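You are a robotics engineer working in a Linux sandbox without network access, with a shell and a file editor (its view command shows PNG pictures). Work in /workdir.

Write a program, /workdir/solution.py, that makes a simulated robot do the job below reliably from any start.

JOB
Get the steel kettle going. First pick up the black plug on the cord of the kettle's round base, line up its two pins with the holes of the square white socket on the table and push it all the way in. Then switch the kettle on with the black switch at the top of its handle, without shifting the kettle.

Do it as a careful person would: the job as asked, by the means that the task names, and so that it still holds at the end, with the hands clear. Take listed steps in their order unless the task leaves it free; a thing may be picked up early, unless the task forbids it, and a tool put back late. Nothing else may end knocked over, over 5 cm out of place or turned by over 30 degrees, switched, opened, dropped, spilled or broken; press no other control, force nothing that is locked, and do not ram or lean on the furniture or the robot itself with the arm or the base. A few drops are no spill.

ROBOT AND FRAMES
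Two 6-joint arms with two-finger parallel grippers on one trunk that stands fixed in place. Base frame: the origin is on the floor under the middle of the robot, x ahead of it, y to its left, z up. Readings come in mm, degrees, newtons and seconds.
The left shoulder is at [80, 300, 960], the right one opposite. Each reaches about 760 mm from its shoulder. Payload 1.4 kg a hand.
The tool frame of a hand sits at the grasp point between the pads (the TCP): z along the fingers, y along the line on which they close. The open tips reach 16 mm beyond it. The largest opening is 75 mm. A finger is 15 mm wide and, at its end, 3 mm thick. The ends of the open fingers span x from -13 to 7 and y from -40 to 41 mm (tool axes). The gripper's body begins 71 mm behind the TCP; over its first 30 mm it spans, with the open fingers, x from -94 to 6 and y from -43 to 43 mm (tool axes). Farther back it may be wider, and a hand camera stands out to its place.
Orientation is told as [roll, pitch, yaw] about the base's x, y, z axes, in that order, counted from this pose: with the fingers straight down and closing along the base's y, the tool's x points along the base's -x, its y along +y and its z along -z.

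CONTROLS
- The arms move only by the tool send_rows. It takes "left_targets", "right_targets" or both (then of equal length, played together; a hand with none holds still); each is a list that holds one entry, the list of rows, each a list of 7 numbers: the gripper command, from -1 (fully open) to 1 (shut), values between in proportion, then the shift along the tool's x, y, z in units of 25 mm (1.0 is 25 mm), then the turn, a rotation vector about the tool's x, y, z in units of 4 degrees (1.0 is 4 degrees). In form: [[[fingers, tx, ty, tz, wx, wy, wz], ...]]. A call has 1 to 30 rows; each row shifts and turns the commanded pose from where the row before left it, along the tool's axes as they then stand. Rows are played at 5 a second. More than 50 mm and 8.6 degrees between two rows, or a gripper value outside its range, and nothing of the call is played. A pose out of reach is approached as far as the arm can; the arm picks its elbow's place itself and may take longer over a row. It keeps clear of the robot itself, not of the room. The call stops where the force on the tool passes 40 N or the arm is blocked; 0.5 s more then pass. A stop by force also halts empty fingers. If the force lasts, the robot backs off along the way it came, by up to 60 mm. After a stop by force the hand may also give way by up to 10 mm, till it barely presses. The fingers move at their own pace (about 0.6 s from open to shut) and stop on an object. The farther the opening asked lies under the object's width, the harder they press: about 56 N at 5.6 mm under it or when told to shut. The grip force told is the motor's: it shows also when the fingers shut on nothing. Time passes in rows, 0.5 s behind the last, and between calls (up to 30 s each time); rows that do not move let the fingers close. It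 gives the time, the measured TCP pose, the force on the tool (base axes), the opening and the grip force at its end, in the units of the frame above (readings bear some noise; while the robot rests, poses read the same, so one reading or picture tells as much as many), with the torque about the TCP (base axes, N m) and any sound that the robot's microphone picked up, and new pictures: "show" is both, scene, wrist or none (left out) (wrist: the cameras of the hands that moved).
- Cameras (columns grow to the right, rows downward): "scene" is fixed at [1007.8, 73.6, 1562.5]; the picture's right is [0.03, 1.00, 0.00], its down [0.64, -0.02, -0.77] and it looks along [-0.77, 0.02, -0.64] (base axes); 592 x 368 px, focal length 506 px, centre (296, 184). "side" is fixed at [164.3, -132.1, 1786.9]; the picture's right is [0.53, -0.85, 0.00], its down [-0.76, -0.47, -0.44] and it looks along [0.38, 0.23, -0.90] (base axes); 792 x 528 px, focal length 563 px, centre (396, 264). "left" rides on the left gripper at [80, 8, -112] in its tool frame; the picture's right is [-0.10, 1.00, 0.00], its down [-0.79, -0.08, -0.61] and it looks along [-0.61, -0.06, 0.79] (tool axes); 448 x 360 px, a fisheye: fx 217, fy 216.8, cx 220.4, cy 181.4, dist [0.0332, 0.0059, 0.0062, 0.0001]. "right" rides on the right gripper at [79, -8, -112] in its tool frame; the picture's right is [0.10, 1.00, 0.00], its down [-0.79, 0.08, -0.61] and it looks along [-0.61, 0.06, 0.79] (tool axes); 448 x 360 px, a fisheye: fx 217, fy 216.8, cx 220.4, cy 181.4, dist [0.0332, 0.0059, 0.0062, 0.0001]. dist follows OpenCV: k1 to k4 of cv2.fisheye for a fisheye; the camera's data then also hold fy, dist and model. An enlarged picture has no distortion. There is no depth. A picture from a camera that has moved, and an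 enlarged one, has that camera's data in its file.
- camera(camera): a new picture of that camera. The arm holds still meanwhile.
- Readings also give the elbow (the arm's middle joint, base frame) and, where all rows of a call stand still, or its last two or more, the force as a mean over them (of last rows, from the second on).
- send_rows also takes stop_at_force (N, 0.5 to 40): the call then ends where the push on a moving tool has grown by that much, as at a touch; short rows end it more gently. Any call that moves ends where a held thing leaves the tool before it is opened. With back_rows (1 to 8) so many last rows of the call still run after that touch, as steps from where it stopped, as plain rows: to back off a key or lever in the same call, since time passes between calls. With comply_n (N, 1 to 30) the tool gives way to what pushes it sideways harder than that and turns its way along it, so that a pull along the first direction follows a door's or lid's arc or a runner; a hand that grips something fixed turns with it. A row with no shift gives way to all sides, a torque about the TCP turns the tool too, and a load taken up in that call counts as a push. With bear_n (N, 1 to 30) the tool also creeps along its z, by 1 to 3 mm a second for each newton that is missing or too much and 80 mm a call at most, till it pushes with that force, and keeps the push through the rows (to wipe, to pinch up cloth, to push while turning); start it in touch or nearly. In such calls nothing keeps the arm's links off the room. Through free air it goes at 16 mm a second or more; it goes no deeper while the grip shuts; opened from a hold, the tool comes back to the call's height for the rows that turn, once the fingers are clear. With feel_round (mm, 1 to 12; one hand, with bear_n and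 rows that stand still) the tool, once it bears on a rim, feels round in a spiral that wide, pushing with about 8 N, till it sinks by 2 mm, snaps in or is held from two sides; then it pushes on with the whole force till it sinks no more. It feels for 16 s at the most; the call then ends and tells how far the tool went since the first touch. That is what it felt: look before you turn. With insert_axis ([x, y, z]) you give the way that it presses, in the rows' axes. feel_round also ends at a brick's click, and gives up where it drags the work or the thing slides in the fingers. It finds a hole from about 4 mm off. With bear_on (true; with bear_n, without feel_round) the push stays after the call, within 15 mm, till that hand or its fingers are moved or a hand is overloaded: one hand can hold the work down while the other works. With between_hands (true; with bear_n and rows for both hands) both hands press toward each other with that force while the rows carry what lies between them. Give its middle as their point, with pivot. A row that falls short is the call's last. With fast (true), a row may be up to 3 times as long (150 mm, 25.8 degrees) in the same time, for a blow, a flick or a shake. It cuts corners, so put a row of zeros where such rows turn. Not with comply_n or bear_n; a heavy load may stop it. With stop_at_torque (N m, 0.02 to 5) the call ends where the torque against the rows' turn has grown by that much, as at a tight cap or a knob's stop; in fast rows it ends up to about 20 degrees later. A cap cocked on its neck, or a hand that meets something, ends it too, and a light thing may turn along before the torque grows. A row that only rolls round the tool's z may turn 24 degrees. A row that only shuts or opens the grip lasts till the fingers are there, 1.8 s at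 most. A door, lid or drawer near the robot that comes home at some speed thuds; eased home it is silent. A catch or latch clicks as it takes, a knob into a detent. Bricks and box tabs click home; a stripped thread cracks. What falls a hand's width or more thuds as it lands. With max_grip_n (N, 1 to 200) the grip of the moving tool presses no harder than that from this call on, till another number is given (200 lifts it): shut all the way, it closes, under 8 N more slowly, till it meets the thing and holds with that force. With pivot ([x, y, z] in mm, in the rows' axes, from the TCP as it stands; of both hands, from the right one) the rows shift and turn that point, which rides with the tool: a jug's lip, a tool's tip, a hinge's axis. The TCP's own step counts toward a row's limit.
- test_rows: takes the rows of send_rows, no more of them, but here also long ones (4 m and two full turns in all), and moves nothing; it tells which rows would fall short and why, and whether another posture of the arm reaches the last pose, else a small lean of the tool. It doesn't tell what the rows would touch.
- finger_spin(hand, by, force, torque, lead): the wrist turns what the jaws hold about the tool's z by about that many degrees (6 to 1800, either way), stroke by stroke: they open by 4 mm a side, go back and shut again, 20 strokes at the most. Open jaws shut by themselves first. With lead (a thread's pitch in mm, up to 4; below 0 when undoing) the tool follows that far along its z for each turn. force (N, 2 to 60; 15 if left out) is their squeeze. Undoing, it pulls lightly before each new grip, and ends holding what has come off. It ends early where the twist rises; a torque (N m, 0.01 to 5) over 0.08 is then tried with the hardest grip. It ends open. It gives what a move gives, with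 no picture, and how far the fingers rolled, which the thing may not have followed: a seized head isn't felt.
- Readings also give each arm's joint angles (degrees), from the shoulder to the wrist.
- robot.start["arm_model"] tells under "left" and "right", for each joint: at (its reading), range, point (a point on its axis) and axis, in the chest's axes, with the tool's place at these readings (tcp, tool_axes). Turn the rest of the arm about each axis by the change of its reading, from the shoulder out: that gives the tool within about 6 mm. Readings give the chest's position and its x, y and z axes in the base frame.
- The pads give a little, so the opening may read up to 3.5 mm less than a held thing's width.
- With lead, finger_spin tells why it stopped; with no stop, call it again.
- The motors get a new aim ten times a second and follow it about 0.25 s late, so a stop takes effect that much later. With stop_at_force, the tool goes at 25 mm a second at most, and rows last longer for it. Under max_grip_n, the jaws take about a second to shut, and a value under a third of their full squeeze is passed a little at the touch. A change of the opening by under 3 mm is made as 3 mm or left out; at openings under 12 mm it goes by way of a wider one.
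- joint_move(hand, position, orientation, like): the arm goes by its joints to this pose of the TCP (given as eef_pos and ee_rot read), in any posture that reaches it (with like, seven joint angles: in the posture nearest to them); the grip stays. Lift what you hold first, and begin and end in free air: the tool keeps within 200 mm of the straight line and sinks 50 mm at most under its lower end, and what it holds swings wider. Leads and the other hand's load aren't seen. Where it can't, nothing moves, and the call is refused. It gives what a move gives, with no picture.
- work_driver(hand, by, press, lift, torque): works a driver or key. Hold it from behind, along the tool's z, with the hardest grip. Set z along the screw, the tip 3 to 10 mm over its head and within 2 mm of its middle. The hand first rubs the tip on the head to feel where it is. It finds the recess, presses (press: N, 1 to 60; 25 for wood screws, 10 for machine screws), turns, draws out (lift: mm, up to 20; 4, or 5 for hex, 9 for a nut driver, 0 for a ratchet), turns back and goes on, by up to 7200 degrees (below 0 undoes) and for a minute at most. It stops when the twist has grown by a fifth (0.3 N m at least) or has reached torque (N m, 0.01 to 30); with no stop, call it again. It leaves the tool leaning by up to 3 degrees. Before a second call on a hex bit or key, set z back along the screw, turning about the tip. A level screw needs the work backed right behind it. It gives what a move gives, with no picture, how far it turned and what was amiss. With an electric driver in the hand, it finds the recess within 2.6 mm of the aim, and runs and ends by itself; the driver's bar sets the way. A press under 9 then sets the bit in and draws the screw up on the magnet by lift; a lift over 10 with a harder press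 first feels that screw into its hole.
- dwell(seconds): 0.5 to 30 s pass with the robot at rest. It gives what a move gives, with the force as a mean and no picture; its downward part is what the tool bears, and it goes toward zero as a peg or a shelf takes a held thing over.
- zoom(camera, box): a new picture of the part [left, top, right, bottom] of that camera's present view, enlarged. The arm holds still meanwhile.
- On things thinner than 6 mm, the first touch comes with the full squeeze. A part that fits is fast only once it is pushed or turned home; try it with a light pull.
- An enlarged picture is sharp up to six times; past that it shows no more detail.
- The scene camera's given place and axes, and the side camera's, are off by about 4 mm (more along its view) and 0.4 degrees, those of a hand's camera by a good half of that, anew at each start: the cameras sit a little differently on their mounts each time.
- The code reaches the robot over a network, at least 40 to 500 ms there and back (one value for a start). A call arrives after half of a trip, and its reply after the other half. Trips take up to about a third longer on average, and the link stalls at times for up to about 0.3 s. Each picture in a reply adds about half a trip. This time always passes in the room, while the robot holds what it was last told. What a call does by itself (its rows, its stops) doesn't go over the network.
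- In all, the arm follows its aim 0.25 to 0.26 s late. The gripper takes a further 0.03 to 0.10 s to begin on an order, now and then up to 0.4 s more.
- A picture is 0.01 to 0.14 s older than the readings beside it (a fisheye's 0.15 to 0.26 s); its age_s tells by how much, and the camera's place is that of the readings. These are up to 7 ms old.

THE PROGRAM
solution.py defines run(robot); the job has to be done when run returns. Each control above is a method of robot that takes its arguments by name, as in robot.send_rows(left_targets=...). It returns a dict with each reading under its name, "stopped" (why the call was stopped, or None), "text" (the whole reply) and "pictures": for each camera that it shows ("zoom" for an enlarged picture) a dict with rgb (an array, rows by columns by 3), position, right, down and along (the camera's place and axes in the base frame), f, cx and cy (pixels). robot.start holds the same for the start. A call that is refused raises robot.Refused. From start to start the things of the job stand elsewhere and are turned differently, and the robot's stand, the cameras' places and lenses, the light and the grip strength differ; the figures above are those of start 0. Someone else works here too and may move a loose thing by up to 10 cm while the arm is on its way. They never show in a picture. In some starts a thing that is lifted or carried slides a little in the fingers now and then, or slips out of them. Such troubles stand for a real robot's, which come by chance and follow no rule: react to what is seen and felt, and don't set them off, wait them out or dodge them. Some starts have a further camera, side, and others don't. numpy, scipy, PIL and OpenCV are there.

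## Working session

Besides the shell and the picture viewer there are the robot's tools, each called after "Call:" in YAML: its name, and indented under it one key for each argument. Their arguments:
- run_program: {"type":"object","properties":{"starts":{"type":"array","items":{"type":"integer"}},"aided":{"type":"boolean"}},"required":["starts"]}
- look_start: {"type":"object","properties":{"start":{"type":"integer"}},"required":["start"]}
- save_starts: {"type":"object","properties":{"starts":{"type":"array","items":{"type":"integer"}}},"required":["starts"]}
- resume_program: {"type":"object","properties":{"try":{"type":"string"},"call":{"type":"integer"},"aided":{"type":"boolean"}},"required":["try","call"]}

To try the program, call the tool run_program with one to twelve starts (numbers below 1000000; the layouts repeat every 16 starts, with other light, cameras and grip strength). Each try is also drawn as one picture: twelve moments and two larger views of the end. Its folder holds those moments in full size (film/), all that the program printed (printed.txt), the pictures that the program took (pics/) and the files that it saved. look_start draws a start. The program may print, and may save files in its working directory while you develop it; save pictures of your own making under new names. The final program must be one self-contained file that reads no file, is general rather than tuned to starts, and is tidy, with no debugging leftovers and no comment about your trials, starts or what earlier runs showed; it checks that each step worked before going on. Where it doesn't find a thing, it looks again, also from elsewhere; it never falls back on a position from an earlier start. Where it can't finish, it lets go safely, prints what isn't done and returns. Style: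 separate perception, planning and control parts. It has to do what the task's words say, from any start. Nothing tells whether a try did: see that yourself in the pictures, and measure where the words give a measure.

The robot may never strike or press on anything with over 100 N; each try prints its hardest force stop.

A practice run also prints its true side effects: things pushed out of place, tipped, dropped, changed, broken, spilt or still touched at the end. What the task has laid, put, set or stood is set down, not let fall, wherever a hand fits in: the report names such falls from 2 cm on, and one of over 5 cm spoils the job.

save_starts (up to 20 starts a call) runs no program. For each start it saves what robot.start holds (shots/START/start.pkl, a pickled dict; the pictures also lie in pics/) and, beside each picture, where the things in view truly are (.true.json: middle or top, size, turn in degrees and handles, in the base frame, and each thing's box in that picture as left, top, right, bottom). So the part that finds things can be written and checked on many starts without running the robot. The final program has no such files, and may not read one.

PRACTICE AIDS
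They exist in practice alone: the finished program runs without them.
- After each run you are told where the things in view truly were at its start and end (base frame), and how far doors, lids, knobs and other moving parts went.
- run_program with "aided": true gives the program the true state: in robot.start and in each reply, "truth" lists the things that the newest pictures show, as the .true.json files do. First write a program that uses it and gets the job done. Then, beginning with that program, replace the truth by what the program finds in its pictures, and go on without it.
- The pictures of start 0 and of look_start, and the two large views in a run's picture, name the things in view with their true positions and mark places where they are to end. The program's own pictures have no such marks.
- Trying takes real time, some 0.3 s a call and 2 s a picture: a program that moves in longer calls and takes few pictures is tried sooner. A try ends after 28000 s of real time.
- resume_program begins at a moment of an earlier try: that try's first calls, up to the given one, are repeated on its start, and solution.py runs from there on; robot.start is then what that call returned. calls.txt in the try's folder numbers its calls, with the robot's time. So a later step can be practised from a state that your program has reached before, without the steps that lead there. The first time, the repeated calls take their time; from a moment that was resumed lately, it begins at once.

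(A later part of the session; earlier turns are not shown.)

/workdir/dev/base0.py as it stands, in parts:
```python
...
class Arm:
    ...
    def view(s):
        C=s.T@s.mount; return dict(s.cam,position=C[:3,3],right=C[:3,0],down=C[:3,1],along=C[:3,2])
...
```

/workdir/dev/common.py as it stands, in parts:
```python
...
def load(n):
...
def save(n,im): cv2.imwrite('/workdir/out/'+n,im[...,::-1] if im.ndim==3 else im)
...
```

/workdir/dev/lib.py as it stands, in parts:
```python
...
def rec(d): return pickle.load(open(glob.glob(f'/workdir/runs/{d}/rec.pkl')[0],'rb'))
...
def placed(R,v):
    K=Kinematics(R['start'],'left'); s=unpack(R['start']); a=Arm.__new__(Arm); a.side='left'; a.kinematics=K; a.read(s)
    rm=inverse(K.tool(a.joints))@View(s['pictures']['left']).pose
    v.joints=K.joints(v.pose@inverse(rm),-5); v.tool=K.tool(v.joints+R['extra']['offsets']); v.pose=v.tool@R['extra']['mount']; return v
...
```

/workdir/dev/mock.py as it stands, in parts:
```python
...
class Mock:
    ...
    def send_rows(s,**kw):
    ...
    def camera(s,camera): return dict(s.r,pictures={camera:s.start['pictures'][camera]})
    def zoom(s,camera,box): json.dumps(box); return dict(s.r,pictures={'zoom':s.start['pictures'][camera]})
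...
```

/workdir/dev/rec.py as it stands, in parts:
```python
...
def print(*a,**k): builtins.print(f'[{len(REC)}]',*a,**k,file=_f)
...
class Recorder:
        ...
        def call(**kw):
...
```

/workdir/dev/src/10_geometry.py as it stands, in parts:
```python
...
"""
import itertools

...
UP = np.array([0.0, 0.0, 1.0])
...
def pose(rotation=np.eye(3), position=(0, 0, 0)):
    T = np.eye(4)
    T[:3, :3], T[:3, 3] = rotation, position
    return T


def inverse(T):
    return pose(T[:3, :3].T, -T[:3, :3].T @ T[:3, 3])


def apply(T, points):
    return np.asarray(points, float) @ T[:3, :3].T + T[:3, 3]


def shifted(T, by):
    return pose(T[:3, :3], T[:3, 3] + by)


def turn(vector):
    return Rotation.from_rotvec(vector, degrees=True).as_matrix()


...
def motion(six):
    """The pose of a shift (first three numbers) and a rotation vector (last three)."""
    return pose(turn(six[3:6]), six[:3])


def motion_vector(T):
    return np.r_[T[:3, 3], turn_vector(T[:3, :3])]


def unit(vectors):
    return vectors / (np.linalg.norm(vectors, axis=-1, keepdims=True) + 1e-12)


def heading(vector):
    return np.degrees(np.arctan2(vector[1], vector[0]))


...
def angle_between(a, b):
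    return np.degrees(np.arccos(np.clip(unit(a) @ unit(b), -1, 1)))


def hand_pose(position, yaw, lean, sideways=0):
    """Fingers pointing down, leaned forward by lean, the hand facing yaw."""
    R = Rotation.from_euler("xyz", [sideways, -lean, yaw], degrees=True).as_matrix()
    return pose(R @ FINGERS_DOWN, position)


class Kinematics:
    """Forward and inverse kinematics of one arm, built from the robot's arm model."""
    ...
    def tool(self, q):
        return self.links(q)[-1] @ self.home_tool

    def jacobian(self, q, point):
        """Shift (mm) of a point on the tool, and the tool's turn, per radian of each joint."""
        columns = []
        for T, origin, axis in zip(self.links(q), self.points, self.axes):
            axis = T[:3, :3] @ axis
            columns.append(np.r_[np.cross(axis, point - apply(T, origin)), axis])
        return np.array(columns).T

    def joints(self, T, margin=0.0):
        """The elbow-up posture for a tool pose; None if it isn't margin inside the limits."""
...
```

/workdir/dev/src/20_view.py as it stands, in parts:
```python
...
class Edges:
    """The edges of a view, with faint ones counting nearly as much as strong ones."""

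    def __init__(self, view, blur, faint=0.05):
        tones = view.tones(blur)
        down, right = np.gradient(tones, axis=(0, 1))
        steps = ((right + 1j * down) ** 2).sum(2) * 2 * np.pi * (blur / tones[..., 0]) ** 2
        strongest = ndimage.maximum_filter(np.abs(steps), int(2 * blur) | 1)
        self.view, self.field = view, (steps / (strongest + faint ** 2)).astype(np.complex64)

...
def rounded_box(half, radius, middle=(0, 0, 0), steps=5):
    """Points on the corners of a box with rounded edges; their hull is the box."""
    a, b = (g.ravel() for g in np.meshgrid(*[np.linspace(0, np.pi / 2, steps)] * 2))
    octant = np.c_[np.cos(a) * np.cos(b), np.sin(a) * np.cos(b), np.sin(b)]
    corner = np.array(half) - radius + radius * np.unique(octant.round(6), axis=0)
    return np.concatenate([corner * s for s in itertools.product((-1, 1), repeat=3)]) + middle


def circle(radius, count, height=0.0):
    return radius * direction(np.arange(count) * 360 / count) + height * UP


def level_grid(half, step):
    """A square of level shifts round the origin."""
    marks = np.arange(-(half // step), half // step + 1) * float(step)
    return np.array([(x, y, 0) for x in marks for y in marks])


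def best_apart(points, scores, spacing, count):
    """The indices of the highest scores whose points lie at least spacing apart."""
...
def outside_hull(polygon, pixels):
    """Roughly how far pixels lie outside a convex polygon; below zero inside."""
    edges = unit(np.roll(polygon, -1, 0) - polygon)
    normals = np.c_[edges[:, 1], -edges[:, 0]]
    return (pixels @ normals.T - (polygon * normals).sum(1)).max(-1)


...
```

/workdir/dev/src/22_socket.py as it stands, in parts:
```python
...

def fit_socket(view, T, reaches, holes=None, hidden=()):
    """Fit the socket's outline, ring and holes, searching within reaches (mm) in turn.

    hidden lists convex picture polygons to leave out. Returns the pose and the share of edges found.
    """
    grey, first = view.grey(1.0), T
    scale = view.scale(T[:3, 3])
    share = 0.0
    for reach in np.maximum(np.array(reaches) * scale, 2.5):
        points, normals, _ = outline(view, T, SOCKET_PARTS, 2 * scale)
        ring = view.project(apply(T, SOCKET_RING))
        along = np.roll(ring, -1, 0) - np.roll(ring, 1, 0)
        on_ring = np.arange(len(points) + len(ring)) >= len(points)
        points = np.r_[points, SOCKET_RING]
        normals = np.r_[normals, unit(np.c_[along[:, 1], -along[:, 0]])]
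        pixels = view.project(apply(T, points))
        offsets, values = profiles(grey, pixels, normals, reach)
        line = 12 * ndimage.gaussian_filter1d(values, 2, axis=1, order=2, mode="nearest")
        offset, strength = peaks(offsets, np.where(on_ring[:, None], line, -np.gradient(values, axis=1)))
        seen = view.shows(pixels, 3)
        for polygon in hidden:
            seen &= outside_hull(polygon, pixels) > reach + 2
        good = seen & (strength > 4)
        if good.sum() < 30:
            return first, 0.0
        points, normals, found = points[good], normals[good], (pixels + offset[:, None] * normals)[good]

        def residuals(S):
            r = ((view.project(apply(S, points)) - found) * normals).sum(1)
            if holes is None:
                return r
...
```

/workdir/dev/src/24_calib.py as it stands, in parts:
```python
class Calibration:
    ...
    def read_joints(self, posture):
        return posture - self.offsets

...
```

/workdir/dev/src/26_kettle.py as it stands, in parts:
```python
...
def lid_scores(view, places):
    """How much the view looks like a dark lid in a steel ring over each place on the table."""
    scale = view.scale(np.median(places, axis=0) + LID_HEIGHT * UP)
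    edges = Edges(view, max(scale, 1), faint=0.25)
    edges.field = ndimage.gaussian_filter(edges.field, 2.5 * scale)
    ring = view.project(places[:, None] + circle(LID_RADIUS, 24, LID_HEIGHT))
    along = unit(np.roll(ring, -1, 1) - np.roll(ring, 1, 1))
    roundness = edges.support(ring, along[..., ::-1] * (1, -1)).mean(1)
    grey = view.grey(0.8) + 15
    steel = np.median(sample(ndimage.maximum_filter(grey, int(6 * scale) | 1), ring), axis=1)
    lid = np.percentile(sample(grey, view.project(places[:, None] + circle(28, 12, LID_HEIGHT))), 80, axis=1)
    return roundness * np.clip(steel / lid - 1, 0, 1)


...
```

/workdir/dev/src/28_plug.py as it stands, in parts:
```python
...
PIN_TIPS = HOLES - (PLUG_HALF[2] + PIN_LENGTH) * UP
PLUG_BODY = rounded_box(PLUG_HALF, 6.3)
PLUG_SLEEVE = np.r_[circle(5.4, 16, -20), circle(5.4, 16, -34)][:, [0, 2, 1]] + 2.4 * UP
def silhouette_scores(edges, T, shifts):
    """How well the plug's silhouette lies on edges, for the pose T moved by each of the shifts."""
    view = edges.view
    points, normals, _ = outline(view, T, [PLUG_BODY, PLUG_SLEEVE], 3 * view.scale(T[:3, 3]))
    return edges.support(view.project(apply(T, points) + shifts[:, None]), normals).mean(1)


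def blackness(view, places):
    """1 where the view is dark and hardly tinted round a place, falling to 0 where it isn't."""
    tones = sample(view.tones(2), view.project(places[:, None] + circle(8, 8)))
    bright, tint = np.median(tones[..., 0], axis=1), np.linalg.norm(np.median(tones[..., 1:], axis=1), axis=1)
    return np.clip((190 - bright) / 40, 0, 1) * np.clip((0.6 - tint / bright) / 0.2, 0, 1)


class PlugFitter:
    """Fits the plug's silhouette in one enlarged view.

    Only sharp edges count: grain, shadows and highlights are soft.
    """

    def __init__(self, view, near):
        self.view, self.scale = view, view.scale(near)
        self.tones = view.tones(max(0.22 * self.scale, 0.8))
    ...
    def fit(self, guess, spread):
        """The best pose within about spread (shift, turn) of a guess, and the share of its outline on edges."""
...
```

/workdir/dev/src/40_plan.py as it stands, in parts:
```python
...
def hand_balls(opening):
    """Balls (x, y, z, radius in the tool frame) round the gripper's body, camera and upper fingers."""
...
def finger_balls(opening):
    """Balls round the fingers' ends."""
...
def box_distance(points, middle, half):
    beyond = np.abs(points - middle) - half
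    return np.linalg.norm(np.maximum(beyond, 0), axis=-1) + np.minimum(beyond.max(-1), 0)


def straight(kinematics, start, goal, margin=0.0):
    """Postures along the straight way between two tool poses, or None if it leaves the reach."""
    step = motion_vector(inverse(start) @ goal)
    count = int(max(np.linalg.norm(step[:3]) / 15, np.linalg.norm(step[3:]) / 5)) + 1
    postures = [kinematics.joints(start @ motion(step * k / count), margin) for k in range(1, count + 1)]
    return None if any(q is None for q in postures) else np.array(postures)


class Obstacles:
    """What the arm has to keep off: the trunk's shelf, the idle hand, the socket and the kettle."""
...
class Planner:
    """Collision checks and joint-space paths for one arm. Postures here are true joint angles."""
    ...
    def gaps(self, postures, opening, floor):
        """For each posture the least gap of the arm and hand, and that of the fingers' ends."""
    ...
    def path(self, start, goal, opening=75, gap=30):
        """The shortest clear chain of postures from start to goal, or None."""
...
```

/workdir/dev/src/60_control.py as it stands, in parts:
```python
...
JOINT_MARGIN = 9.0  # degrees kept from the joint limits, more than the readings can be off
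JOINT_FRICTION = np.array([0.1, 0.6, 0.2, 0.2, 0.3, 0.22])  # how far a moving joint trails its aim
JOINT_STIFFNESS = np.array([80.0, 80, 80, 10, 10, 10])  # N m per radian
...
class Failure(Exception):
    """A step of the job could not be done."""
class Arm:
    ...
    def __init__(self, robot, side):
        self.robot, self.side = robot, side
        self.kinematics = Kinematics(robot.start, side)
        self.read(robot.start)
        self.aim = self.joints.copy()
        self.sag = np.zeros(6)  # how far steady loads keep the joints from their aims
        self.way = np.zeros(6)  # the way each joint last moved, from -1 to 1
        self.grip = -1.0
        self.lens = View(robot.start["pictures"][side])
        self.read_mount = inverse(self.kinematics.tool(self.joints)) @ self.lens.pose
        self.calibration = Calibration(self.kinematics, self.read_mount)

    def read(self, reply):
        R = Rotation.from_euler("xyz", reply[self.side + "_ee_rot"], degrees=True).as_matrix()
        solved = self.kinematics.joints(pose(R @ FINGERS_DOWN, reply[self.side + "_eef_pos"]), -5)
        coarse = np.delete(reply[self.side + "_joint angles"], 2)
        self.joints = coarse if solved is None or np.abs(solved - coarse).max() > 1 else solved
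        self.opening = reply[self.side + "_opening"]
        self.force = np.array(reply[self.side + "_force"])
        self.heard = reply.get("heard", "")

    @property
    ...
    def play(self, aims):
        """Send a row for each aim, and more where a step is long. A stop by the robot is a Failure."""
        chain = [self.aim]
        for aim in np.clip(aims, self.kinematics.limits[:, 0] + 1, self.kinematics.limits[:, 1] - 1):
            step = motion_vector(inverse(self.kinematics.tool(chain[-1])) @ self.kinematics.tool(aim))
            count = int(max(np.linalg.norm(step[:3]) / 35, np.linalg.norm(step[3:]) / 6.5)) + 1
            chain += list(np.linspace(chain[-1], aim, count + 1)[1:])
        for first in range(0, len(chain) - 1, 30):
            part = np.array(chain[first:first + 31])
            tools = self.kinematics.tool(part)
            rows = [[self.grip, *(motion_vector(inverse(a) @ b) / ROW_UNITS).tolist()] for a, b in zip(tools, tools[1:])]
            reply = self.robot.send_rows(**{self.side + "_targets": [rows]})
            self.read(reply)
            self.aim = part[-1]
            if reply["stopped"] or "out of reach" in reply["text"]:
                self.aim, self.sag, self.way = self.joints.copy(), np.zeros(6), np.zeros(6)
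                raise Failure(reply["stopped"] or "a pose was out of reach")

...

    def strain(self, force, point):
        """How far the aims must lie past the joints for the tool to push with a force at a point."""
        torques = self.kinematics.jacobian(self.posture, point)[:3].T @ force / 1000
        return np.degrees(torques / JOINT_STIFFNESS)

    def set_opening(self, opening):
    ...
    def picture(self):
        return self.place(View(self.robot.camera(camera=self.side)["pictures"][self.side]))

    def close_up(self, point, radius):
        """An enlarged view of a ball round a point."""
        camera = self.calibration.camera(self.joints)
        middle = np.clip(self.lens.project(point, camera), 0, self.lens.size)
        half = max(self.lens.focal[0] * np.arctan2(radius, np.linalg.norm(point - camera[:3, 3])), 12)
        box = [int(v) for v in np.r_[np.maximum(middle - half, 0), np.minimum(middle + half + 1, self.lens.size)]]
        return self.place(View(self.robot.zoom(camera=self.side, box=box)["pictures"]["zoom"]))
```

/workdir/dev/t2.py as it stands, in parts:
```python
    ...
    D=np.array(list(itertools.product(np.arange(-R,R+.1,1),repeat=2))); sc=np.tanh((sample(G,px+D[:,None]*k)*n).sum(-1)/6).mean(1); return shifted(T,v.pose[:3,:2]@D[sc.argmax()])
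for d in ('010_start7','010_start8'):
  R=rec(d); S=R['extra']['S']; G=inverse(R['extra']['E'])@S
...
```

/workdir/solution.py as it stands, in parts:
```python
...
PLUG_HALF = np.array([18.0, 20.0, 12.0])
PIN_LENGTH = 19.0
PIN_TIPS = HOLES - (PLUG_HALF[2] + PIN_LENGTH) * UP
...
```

View /workdir/out/a.png

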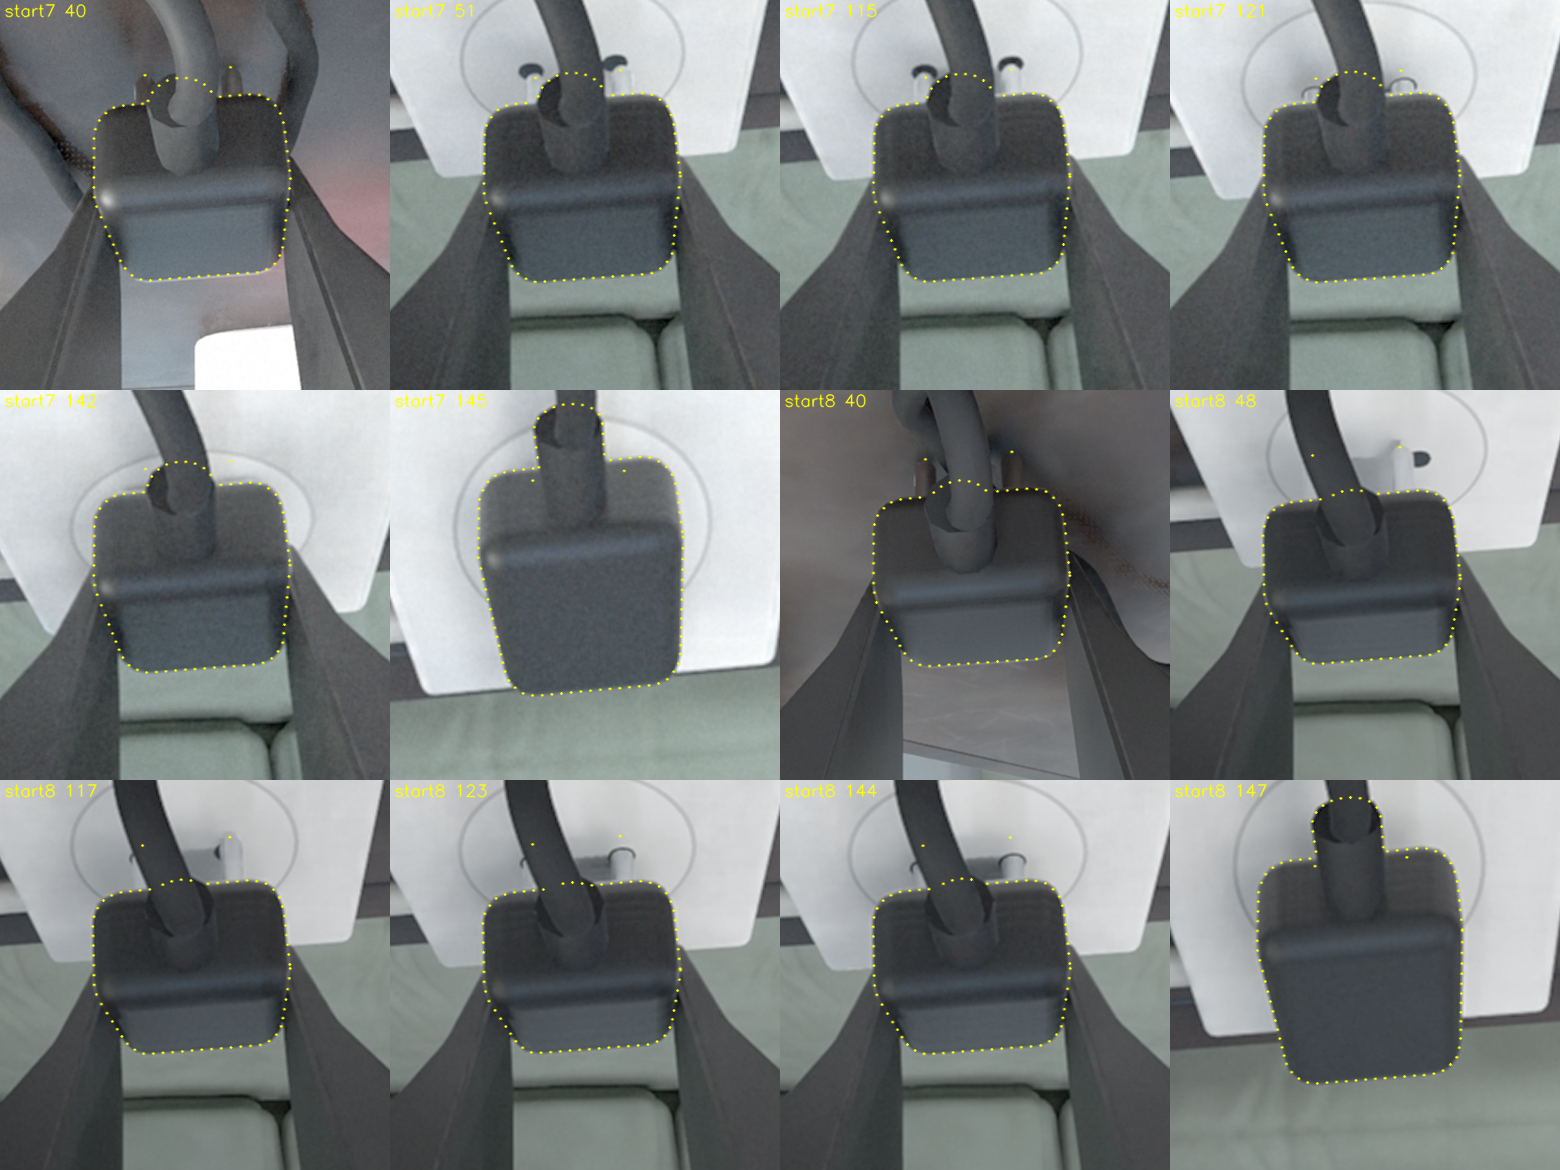

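```bash
cd /workdir/dev && cat > src/42_grasp.py <<'E'


PAD = np.array([-1.0, 0, 8.5])  # where the pads take the plug's middle, in the tool frame
GRASP_OPENING = 58.0
BEST_LEAN = 27.0
APPROACH = 50.0  # how far above its grasp the hand starts
STANDING = PLUG_HALF[2] + PIN_LENGTH  # the height of the plug's middle when it stands on its pins
CARRY_HEIGHT = STANDING + 28  # of the plug's middle over the socket

Grasp = collections.namedtuple("Grasp", "hold goal ready")


def hold_pose(lean, reverse):
    """The tool in the plug's frame: pads on the body's sides, cord toward the camera unless reversed."""
    return hand_pose((0, 0, 0), -90 if reverse else 90, lean) @ pose(position=-PAD)


class GraspPlanner:
    """Chooses how to take the plug and how to carry it."""

    def __init__(self, planner):
        self.planner, self.kinematics, self.obstacles = planner, planner.kinematics, planner.obstacles

    def seat(self):
        """The plug's pose when it is right in. Of the two ways round, the one with the cord toward the kettle."""
        socket = self.obstacles.socket
        beyond = apply(inverse(socket), self.obstacles.kettle[:3, 3])[1] > 0
        return socket @ pose(turn(180 * beyond * UP), PLUG_HALF[2] * UP)

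    def rests(self):
        """Poses on the table between socket and kettle, where the cord will lie anyway."""
        seat, kettle = self.seat(), self.obstacles.kettle[:3, 3]
        place = np.r_[(0.6 * seat[:3, 3] + 0.4 * kettle)[:2], kettle[2] + STANDING]
        return [pose(turn(angle * UP) @ seat[:3, :3], place) for angle in sorted(range(-90, 91, 10), key=abs)]

    def through(self, tools, opening):
        """The postures along a chain of tool poses, and how much room they leave."""
        legs = [straight(self.kinematics, a, b, JOINT_MARGIN) for a, b in zip(tools, tools[1:])]
        if any(leg is None for leg in legs):
            return None, -np.inf
        postures = np.concatenate(legs)
        hand, fingers = self.planner.gaps(postures, opening, self.obstacles.kettle[2, 3])
        return postures, min(hand.min(), fingers.min() + 8)

    def carry(self, tool, hold, goal):
        """The roomiest way to lift the held plug and bring it over a goal: the postures and their room."""
        level = self.obstacles.socket[2, 3] + CARRY_HEIGHT
        start, end = (shifted(T, (level - T[2, 3]) * UP) for T in (tool @ inverse(hold), goal))
        step = motion_vector(inverse(start) @ end)
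        halfways = [start @ motion(step * np.repeat(shares, 3)) for shares in ((0.5, 0.5), (0.4, 0.1), (0.3, 0.7))]
        ways = [self.through([tool, start @ hold, T @ hold, end @ hold], 2 * PLUG_HALF[0]) for T in halfways]
        return max(ways, key=lambda way: min(way[1], 25))

    def room(self, plug, hold, goal):
        """The least room that the hand has in taking the plug and bringing it to a goal."""
        ends = min(self.through([shifted(T @ hold, APPROACH * UP), T @ hold], GRASP_OPENING)[1] for T in (plug, goal))
        return ends if ends < 0 else min(ends, self.carry(plug @ hold, hold, goal)[1])

    def best_hold(self, plug, goal, leans, reversals):
        """The hold with enough room whose lean is nearest the best, or None."""
        rated = []
        for lean, reverse in itertools.product(leans, reversals):
            hold = hold_pose(lean, reverse)
            room = self.room(plug, hold, goal)
            if room > 6:
                rated.append((min(room, 18) - 0.3 * abs(lean - BEST_LEAN), hold))
        return max(rated, key=lambda entry: entry[0])[1] if rated else None

    def choose(self, plug):
        """A grasp that is ready for plugging in; failing that, one to turn the plug and set it down again."""
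        hold = self.best_hold(plug, self.seat(), range(12, 46, 3), [False])
        if hold is not None:
            return Grasp(hold, self.seat(), True)
        for rest in self.rests():
            hold = self.best_hold(plug, rest, range(-30, 51, 5), [False, True])
            if hold is not None:
                return Grasp(hold, rest, False)
        return None
E
sed -i 's/^import itertools/import collections\nimport itertools/' src/10_geometry.py
cat > t.py <<'E'
from lib import *
import time
for n in range(16):
    s,T=load(n); K=Kinematics(s,'left'); obs=Obstacles(s['right_eef_pos']); pl=Planner(K,obs)
    sx={0:(502,-78),6:(502,-78),2:(467,28),5:(537,-42),14:(502,-7)}.get(n,(431,-7) if n in (1,3,10,13,15) else (467,-42))
    obs.socket=pose(turn(45*UP),(*sx,757.2)); obs.kettle=pose(turn(-45*UP),(sx[0]-28,sx[1]+382,720)); gp=GraspPlanner(pl)
    x,y,c=[(430,157,-58),(284,132,-164),(422,160,-129),(282,186,-26),(357,206,-65),(391,183,11),(425,-21,-7),(415,187,139),(325,227,93),(362,243,-123),(336,227,-176),(368,229,-107),(402,48,43),(293,193,119),(394,184,-20),(326,87,-45)][n]
    P=pose(turn((c+90)*UP),(x,y,750.5)); t=time.time(); g=gp.choose(P)
    if g is None: print(n,None); continue
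    G=P@g.hold; Q,room=gp.carry(G,g.hold,g.goal)
    # clutter
    tools=K.tool(np.r_[[K.joints(G)],Q,[K.joints(g.goal@g.hold)]]); B=np.r_[hand_balls(58),finger_balls(58),np.c_[apply(inverse(g.hold),PIN_TIPS),[5,5]]]; worst=(1e9,'')
    for m in (n,n+16):
      for name,o in load(m)[1].items():
        if 'kettle' in name or 'socket' in name or 'size' not in o or 'centre' not in o or max(o['size'])>400: continue
        O=inverse(pose(turn(o.get('yaw',0)*UP),o['centre']))
        d=min((box_distance(apply(O@t_,B[:,:3]),0,np.array(o['size'])/2)-B[:,3]).min() for t_ in tools); worst=min(worst,(round(d),name,o['size']))
    print(n,'ready',g.ready,'lean',round(angle_between(G[:3,2],-UP)),'yaw',round(heading(-G[:3,0])),'goal c',round(heading(-g.goal[:3,1])),'room',round(gp.room(P,g.hold,g.goal)),'next',g.ready or gp.choose(g.goal).ready,worst,f'{time.time()-t:.1f}')
E
python t.py
```

```text
0 ready False lean 0 yaw -58 goal c 85 room 15 next False (33, 'sugar box lid', [120.0, 92.0, 10.0]) 0.7
1 ready False lean 0 yaw 16 goal c 135 room 27 next True (11, 'sugar box lid', [120.0, 92.0, 10.0]) 0.3
2 ready True lean 27 yaw 51 goal c 135 room 13 next True (53, 'sugar box lid', [120.0, 92.0, 10.0]) 0.2
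3 ready False lean 10 yaw -26 goal c 95 room 13 next True (44, 'sugar box lid', [120.0, 92.0, 10.0]) 0.6
4 ready False lean 5 yaw -65 goal c 85 room 19 next True (31, 'sugar box lid', [120.0, 92.0, 10.0]) 0.8
5 ready False lean 10 yaw 11 goal c 85 room 15 next False (28, 'sugar box lid', [120.0, 92.0, 10.0]) 0.8
6 ready False lean 20 yaw -7 goal c 75 room 27 next False (21, 'sugar box lid', [120.0, 92.0, 10.0]) 0.8
7 ready True lean 15 yaw -41 goal c 135 room 8 next True (51, 'sugar box lid', [120.0, 92.0, 10.0]) 0.1
8 ready True lean 18 yaw -87 goal c 135 room 13 next True (48, 'teaspoon', [140.0, 29.0, 14.0]) 0.1
9 ready True lean 39 yaw 57 goal c 135 room 14 next True (53, 'sugar box lid', [120.0, 92.0, 10.0]) 0.2
10 ready True lean 30 yaw 4 goal c 135 room 8 next True (56, 'sugar box lid', [120.0, 92.0, 10.0]) 0.2
11 ready True lean 39 yaw 73 goal c 135 room 14 next True (53, 'sugar box lid', [120.0, 92.0, 10.0]) 0.2
12 ready True lean 27 yaw -137 goal c 135 room 13 next True (49, 'sugar box lid', [120.0, 92.0, 10.0]) 0.1
13 ready True lean 27 yaw -61 goal c 135 room 13 next True (57, 'sugar box lid', [120.0, 92.0, 10.0]) 0.2
14 ready False lean 5 yaw -20 goal c 95 room 17 next True (41, 'sugar box lid', [120.0, 92.0, 10.0]) 0.6
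15 ready False lean 10 yaw -45 goal c 95 room 13 next True (44, 'sugar box lid', [120.0, 92.0, 10.0]) 0.6
```

```bash
cd /workdir/dev && cat >> lib.py <<'E'
LAY=[(430,157,-58),(284,132,-164),(422,160,-129),(282,186,-26),(357,206,-65),(391,183,11),(425,-21,-7),(415,187,139),(325,227,93),(362,243,-123),(336,227,-176),(368,229,-107),(402,48,43),(293,193,119),(394,184,-20),(326,87,-45)]
def world(n):
    s,T=load(n); n%=16; K=Kinematics(s,'left'); obs=Obstacles(s['right_eef_pos']); pl=Planner(K,obs)
    sx={0:(502,-78),6:(502,-78),2:(467,28),5:(537,-42),14:(502,-7)}.get(n,(431,-7) if n in (1,3,10,13,15) else (467,-42))
    obs.socket=pose(turn(45*UP),(*sx,757.2)); obs.kettle=pose(turn(-45*UP),(sx[0]-28,sx[1]+382,720)); x,y,c=LAY[n]
    return K,obs,pl,GraspPlanner(pl),pose(turn((c+90)*UP),(x,y,750.5))
E
cat > t.py <<'E'
from lib import *
for n in (1,7,8,10):
    K,obs,pl,gp,P=world(n); print(n,K.limits.T if n==1 else '')
    for lean in (0,10,20,30,40):
        q=K.joints(P@hold_pose(lean,False),-20); print('  ',lean,q,np.round(K.room(q)),np.ravel(pl.gaps(q,58,720)))
# clutter in the socket frame (toward the kettle)
im=np.full((800,900,3),255,np.uint8)
def px(p): return (int(300+p[1]*1.3),int(400+p[0]*1.3))
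for n in list(range(32))+[900000,900001,900009,900011]:
    K,obs,pl,gp,P=world(n); S=obs.socket[:3,3]
    for name,o in load(n)[1].items():
        if 'kettle' in name or 'size' not in o or 'centre' not in o or max(o['size'])>400: continue
        O=pose(turn(o.get('yaw',0)*UP),np.array(o['centre'])-S); h=np.array(o['size'])/2; top=o['centre'][2]+h[2]-720
        cv2.polylines(im,[np.array([px(p) for p in apply(O,h*[(1,1,0),(1,-1,0),(-1,-1,0),(-1,1,0)])])],True,(255,0,0) if top>75 else (255,150,0) if top>40 else (0,160,0))
    cv2.circle(im,px(obs.kettle[:3,3]-S),105,(0,0,0)); cv2.arrowedLine(im,px(P[:3,3]-S),px(P[:3,3]-S-30*P[:3,1]),(0,0,255),2)
    if n<16: cv2.putText(im,str(n),px(P[:3,3]-S),0,.5,(0,0,0))
save('a.png',im)
E
python t.py
```

```text
1 [[-148.  -88.    2.  -88.    2. -118.]
 [ 173.  118.  175.   88.  178.  118.]]
   0 [ 30.51  28.38 125.28  26.34  90.    46.51] 50.0 [27.2 23. ]
   10 [ 35.    23.25 132.56  17.86  97.76  50.57] 42.0 [ 0.24 23.35]
   20 [ 40.21  19.76 138.93   9.86 106.51  54.54] 36.0 [-20.94  23.71]
   30 [ 46.01  18.34 144.24   2.27 116.2   58.47] 31.0 [-34.75  24.06]
   40 [ 52.18  19.35 148.26  -4.93 126.64  62.4 ] 27.0 [-35.78  24.39]
7 
   0 [ 20.01  45.17  94.21  40.62  90.   -20.99] 40.0 [19.86 22.98]
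   10 [ 18.35  37.71 107.13  25.91  86.17 -22.34] 47.0 [11.89 23.34]
   20 [ 16.4   31.9  118.87  10.92  81.81 -23.28] 53.0 [ 4.55 23.7 ]
   30 [ 14.15  28.12 129.52  -4.89  76.95 -23.67] 45.0 [-1.9  24.05]
   40 [ 11.64  27.09 138.96 -22.23  71.63 -23.32] 36.0 [-6.54 24.38]
8 
   0 [ 23.47  25.89 129.63  24.48  90.   -63.53] 45.0 [28.12 23.02]
   10 [ 17.76  22.41 133.81  20.21  80.66 -68.95] 41.0 [21.94 23.37]
   20 [ 11.5   20.8  136.76  17.23  70.66 -74.61] 38.0 [12.97 23.73]
   30 [  5.01  21.3  138.31  15.79  60.32 -80.77] 37.0 [-12.92  24.09]
   40 [ -1.37  24.   138.25  16.37  50.02 -87.87] 30.0 [-37.99  24.43]
10 
   0 [ 12.36  31.27 120.21  28.53  90.    16.36] 53.0 [-2.05 23.  ]
   10 [ 14.05  24.25 131.18  15.05  93.08  17.79] 44.0 [-0.62 23.36]
   20 [ 16.13  18.76 141.67   0.71  96.76  19.  ] 33.0 [ 2.67 23.71]
   30 [ 18.67  15.7  151.56 -15.3  101.11  19.89] 23.0 [ 8.49 24.07]
   40 [ 21.72  16.78 160.58 -34.44 106.2   20.26] 14.0 [ 2.01 24.4 ]
```

View /workdir/out/a.png

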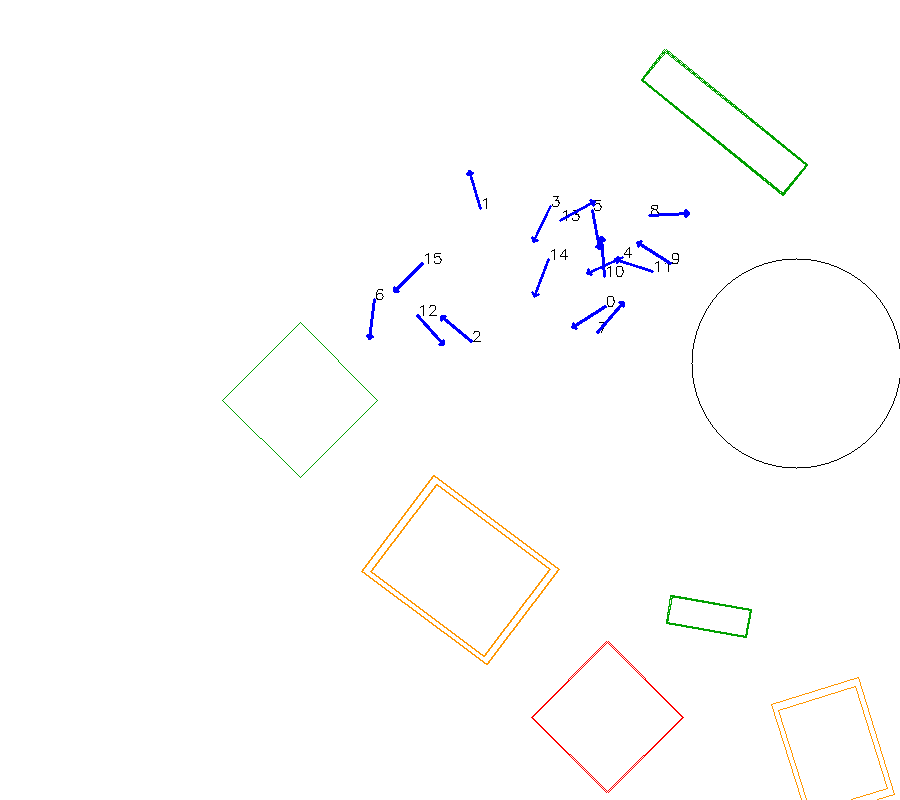

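```bash
cd /workdir/dev && cat > t.py <<'E'
from lib import *
for n in (0,1,2,4,5,14):
    K,obs,pl,gp,P=world(n); S=obs.socket[:3,3]; k=obs.kettle[:3,3]
    for share,back in ((.33,30),(.33,60),(.42,50)):
        p=np.r_[(S+share*(k-S))[:2]-(back,0),751]; out=[]
        for rev in (False,True):
            r=[]
            for c in range(25,126,10):
                T=pose(turn((c+90)*UP),p); b=max((min(30,gp.through([shifted(T@hold_pose(l,rev),66*UP),T@hold_pose(l,rev)],58)[1]),-abs(l-20),l) for l in range(-10,46,5))
                r.append(f'{c}:{b[2]}/{b[0]:.0f}' if b[0]>0 else '')
            out.append(' '.join(r))
        print(n,share,back,'A',out[0][:48],'| B',out[1][-48:])
E
python t.py
```

```text
0 0.33 30 A  35:0/30 45:20/30 55:10/30 65:15/30 75:20/30 85: | B 5:20/30 55:20/30 65:20/30 75:15/30 85:-10/30    
0 0.33 60 A  35:5/30 45:20/30 55:20/30 65:20/30 75:15/30 85: | B 5:20/30 45:20/30 55:20/30 65:20/30 75:10/30     
0 0.42 50 A  35:-5/30 45:5/30 55:5/30 65:5/30 75:0/30 85:0/3 | B 45:20/30 55:20/30 65:20/30 75:20/30 85:-5/26    
1 0.33 30 A  35:-5/30 45:15/30 55:10/30 65:15/30 75:20/30 85 | B  45:20/30 55:20/30 65:20/30 75:20/30 85:0/30    
1 0.33 60 A  35:0/30 45:20/30 55:20/30 65:20/30 75:15/30 85: | B 45:20/30 55:20/30 65:20/30 75:15/30 85:-5/30    
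1 0.42 50 A  35:-10/30 45:5/30 55:5/30 65:5/30 75:0/30 85:0/ | B 45:20/30 55:20/30 65:20/30 75:20/30 85:10/30    
2 0.33 30 A   45:0/30 55:10/30 65:15/30 75:20/30 85:15/30 95 | B  55:20/30 65:20/30 75:20/30 85:15/30 95:-5/30   
2 0.33 60 A   45:5/30 55:20/30 65:20/30 75:15/30 85:15/30 95 | B 55:20/30 65:20/30 75:20/30 85:10/30 95:-10/30   
2 0.42 50 A   45:-5/30 55:5/30 65:5/30 75:0/30 85:0/30 95:5/ | B 0 55:20/30 65:20/30 75:20/30 85:20/30 95:5/30   
4 0.33 30 A  35:-5/30 45:20/30 55:10/30 65:15/30 75:20/30 85 | B 45:20/30 55:20/30 65:20/30 75:20/30 85:-5/30    
4 0.33 60 A  35:5/30 45:20/30 55:20/30 65:20/30 75:15/30 85: | B 5:20/30 55:20/30 65:20/30 75:15/30 85:-10/30    
4 0.42 50 A  35:-10/30 45:5/30 55:5/30 65:5/30 75:0/30 85:0/ | B  45:20/30 55:20/30 65:20/30 75:20/30 85:5/30    
5 0.33 30 A   45:10/30 55:10/30 65:15/30 75:20/30 85:15/30 9 | B  45:20/30 55:20/30 65:20/30 75:20/30 85:5/30    
5 0.33 60 A  35:-10/30 45:15/30 55:20/30 65:20/30 75:15/30 8 | B  45:20/30 55:20/30 65:20/30 75:20/30 85:0/30    
5 0.42 50 A   45:5/30 55:5/30 65:5/30 75:0/30 85:0/30 95:5/3 | B 45:20/30 55:20/30 65:20/30 75:20/30 85:10/30    
14 0.33 30 A   45:5/30 55:10/30 65:15/30 75:20/30 85:15/30 95 | B 45:20/30 55:20/30 65:20/30 75:20/30 85:10/30    
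14 0.33 60 A   45:10/30 55:20/30 65:20/30 75:15/30 85:15/30 9 | B  45:20/30 55:20/30 65:20/30 75:20/30 85:5/30    
14 0.42 50 A   45:0/30 55:5/30 65:5/30 75:0/30 85:0/30 95:5/3 | B  55:20/30 65:20/30 75:20/30 85:15/30 95:-5/27   
```

```bash
cd /workdir/dev && python - <<'E'
import re
def sub(f,a,b):
    s=open(f).read(); assert s.count(a)==1,(f,a,s.count(a)); open(f,'w').write(s.replace(a,b))
open('ed.py','w').write('''def sub(f,a,b):
    import glob; f=glob.glob('/workdir/dev/src/'+f+'*')[0]
    s=open(f).read(); assert s.count(a)==1,(f,a,s.count(a)); open(f,'w').write(s.replace(a,b))
''')
from ed import sub
sub('42','''        place = np.r_[(0.6 * seat[:3, 3] + 0.4 * kettle)[:2], kettle[2] + STANDING]
        return [pose(turn(angle * UP) @ seat[:3, :3], place) for angle in sorted(range(-90, 91, 10), key=abs)]''',
'''        place = (2 * seat[:3, 3] + kettle) / 3
        place = np.r_[(place + 45 * unit(-place))[:2], kettle[2] + STANDING]
        return [pose(turn(angle * UP) @ seat[:3, :3], place) for angle in sorted(range(-90, 91, 6), key=abs)]''')
sub('42','(place + 45 * unit(-place))[:2]','place[:2] - 45 * unit(place[:2])')
sub('42','range(12, 46, 3)','range(3, 46, 3)')
sub('42','range(-30, 51, 5)','range(10, 46, 5)')
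sub('20','def __init__(self, view, blur, faint=0.05):','def __init__(self, view, blur, smear, faint):')
sub('20','''        self.view, self.field = view, (steps / (strongest + faint ** 2)).astype(np.complex64)''','''        self.view = view
        self.field = ndimage.gaussian_filter((steps / (strongest + faint ** 2)).astype(np.complex64), smear)''')
sub('26','''    edges = Edges(view, max(scale, 1), faint=0.25)
    edges.field = ndimage.gaussian_filter(edges.field, 2.5 * scale)
''','''    edges = Edges(view, max(scale, 1), 2.5 * scale, faint=0.25)
''')
sub('22',', holes=None, hidden=()):',', holes=None):')
sub('22','hidden lists convex picture polygons to leave out. Returns','Returns')
sub('22','''        for polygon in hidden:
            seen &= outside_hull(polygon, pixels) > reach + 2
''','')
sub('28','PLUG_BODY = rounded_box(PLUG_HALF, 6.3)','PLUG_BODY = rounded_box(PLUG_HALF - 0.2, 6.1)  # blur eats a little into a dark thing\'s outline')
sub('28','''class PlugFitter:''','''def spot_plugs(view, cells, reach, turns):
    """For each cell and turn, the pose within a level reach that looks most like the plug: poses and scores."""
    scale = view.scale(cells.mean(0))
    edges, shifts = Edges(view, 0.7 * scale, 0.65 * scale, faint=0.04), level_grid(reach, 2)
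    poses, best = [], []
    for cell in cells:
        black = blackness(view, cell + shifts)
        for rotation in turns:
            scores = silhouette_scores(edges, pose(rotation, cell), shifts) * black
            poses.append(pose(rotation, cell + shifts[scores.argmax()]))
            best.append(scores.max())
    return np.array(poses), np.array(best)


class PlugFitter:''')
open('src/28_plug.py','a').write('''
    def best_fit(self, guesses, spread):
        return max((self.fit(guess, spread) for guess in guesses), key=lambda fit: fit[1])


UPRIGHT = [turn(angle * UP) for angle in range(0, 360, 10)]
GOOD_FIT = 0.75


def recognise_plug(view, place):
    """The pose that fits best for a plug near a place, turned any way, and its score."""
    poses, scores = spot_plugs(view, place[None], 16, UPRIGHT)
    guesses = poses[best_apart(poses[:, :3, 1], scores, 0.4, 6)]
    return PlugFitter(view, place).best_fit(guesses, (2.5, 2.5, 3, 4, 3, 5))


def refit_plug(view, guess, spread):
    """Like recognise_plug, for a plug whose pose is about known; it may have tipped about the pins' line."""
    guesses = [guess @ pose(turn([angle, 0, 0])) for angle in (-16, -8, 0, 8, 16)]
    return PlugFitter(view, guess[:3, 3]).best_fit(guesses, spread)
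''')
open('src/22_socket.py','a').write('''

def refit_socket(view, guess):
    """The socket's pose from a good guess, even with its holes hidden; None if it isn't there."""
    T, _ = fit_socket(view, guess, (12, 8, 8, 4, 4, 2, 1, 1))
    T, share = fit_socket(view, T, (4, 2, 1, 1, 0.7))
    print('   socket share', round(share, 2), motion_vector(inverse(guess) @ T))  # DEV
    return T if share > 0.5 else None
''')
sub('60','''    def strain(self, force, point):
        """How far the aims must lie past the joints for the tool to push with a force at a point."""
        torques = self.kinematics.jacobian(self.posture, point)[:3].T @ force / 1000
        return np.degrees(torques / JOINT_STIFFNESS)
''','''    def press(self, force, point, about=None):
        """Push with a force at a point, by aiming past the tool pose about (the present one if left out)."""
        posture = self.posture if about is None else self.kinematics.joints(about)
        if posture is None:
            raise Failure("a push is out of reach")
        torques = self.kinematics.jacobian(posture, point)[:3].T @ force / 1000
        slack = self.calibration.read_joints(posture) + self.sag + self.way * JOINT_FRICTION
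        self.play(np.linspace(self.aim, slack + np.degrees(torques / JOINT_STIFFNESS), 6)[1:])

    def relax(self):
        """Stop pushing. The arm springs back meanwhile, so this takes a few goes."""
        self.way = np.zeros(6)
        for _ in range(3):
            self.press(np.zeros(3), self.tool[:3, 3])
''')
sub('60','''        self.heard = reply.get("heard", "")
''','''        self.sounds += str(reply.get("heard") or "")
''')
sub('60','''        self.read(robot.start)
''','''        self.sounds = ""
        self.read(robot.start)
''')
sub('60','''    def read(self, reply):''','''    def call(self, control, **arguments):
        try:
            reply = getattr(self.robot, control)(**arguments)
        except self.robot.Refused as refusal:
            raise Failure(f"{control} was refused: {refusal}") from None
        self.read(reply)
        return reply

    def read(self, reply):''')
sub('60','''            reply = self.robot.send_rows(**{self.side + "_targets": [rows]})
            self.read(reply)
''','''            reply = self.call("send_rows", **{self.side + "_targets": [rows]})
''')
sub('60','self.robot.camera(camera=self.side)','self.call("camera", camera=self.side)')
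sub('60','self.robot.zoom(camera=self.side, box=box)','self.call("zoom", camera=self.side, box=box)')
E
sed -i "s/a.kinematics=K; a.read/a.kinematics=K; a.sounds=''; a.read/" lib.py
python - <<'E'
import sys; sys.path.insert(0,'/workdir/dev')
from lib import *
R=rec('010_start7')
for i in (135,136,141): print(R['calls'][i]['name'],list(R['calls'][i]['r'].keys()),repr(R['calls'][i]['r'].get('heard')))
R=rec('009_start13')
for c in R['calls']:
    if c['r']['stopped']: print(c['r']['text'][:700])
E
```

```text
send_rows ['stopped', 'text', 'time_s', 'left_eef_pos', 'left_ee_rot', 'left_force', 'left_torque', 'left_opening', 'left_finger_force', 'left_joint angles', 'left_elbow', 'right_eef_pos', 'right_ee_rot', 'right_force', 'right_torque', 'right_opening', 'right_finger_force', 'right_joint angles', 'right_elbow', "left joints allow a turn about the tool's z of", 'chest position', 'chest axes', 'heard', 'truth', 'pictures'] 'snap'
zoom ['stopped', 'text', '3.99 times; it has an f, cx and cy of its own', 'truth', 'pictures'] None
camera ['stopped', 'text', 'taken', 'truth', 'pictures'] None
time_s: 65.6
left_eef_pos: [293.0, 184.9, 829.9]
left_ee_rot: [4.7, -32.2, -64.8]
left_force: [0.5, 0.4, -1.5]
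left_torque: [-0.03, -0.01, -0.04]
left_opening: 0.0
left_finger_force: 41.9
left_joint angles: [20.5, -7.6, 0.0, 151.4, 8.8, 71.8, -38.4]
left_elbow: [46.1, 305.1, 1222.0]
right_eef_pos: [398.2, -297.4, 884.1]
right_ee_rot: [0.0, -0.3, 0.7]
right_force: [0.6, 0.6, 0.5]
right_torque: [-0.03, 0.02, 0.0]
right_opening: 74.9
right_finger_force: 0.1
right_joint angles: [0.4, 26.8, 0.0, 93.3, 59.6, 90.0, -0.2]
right_elbow: [199.0, -299.0, 1196.0]
left joints allow a turn about the tool's z of: [80.0, -170.0]
chest position: [0.2, 0.0, 960.0]
chest axes: [[1.0, 0.0, 0.0], [0.0, 1.0, 0.0],
```

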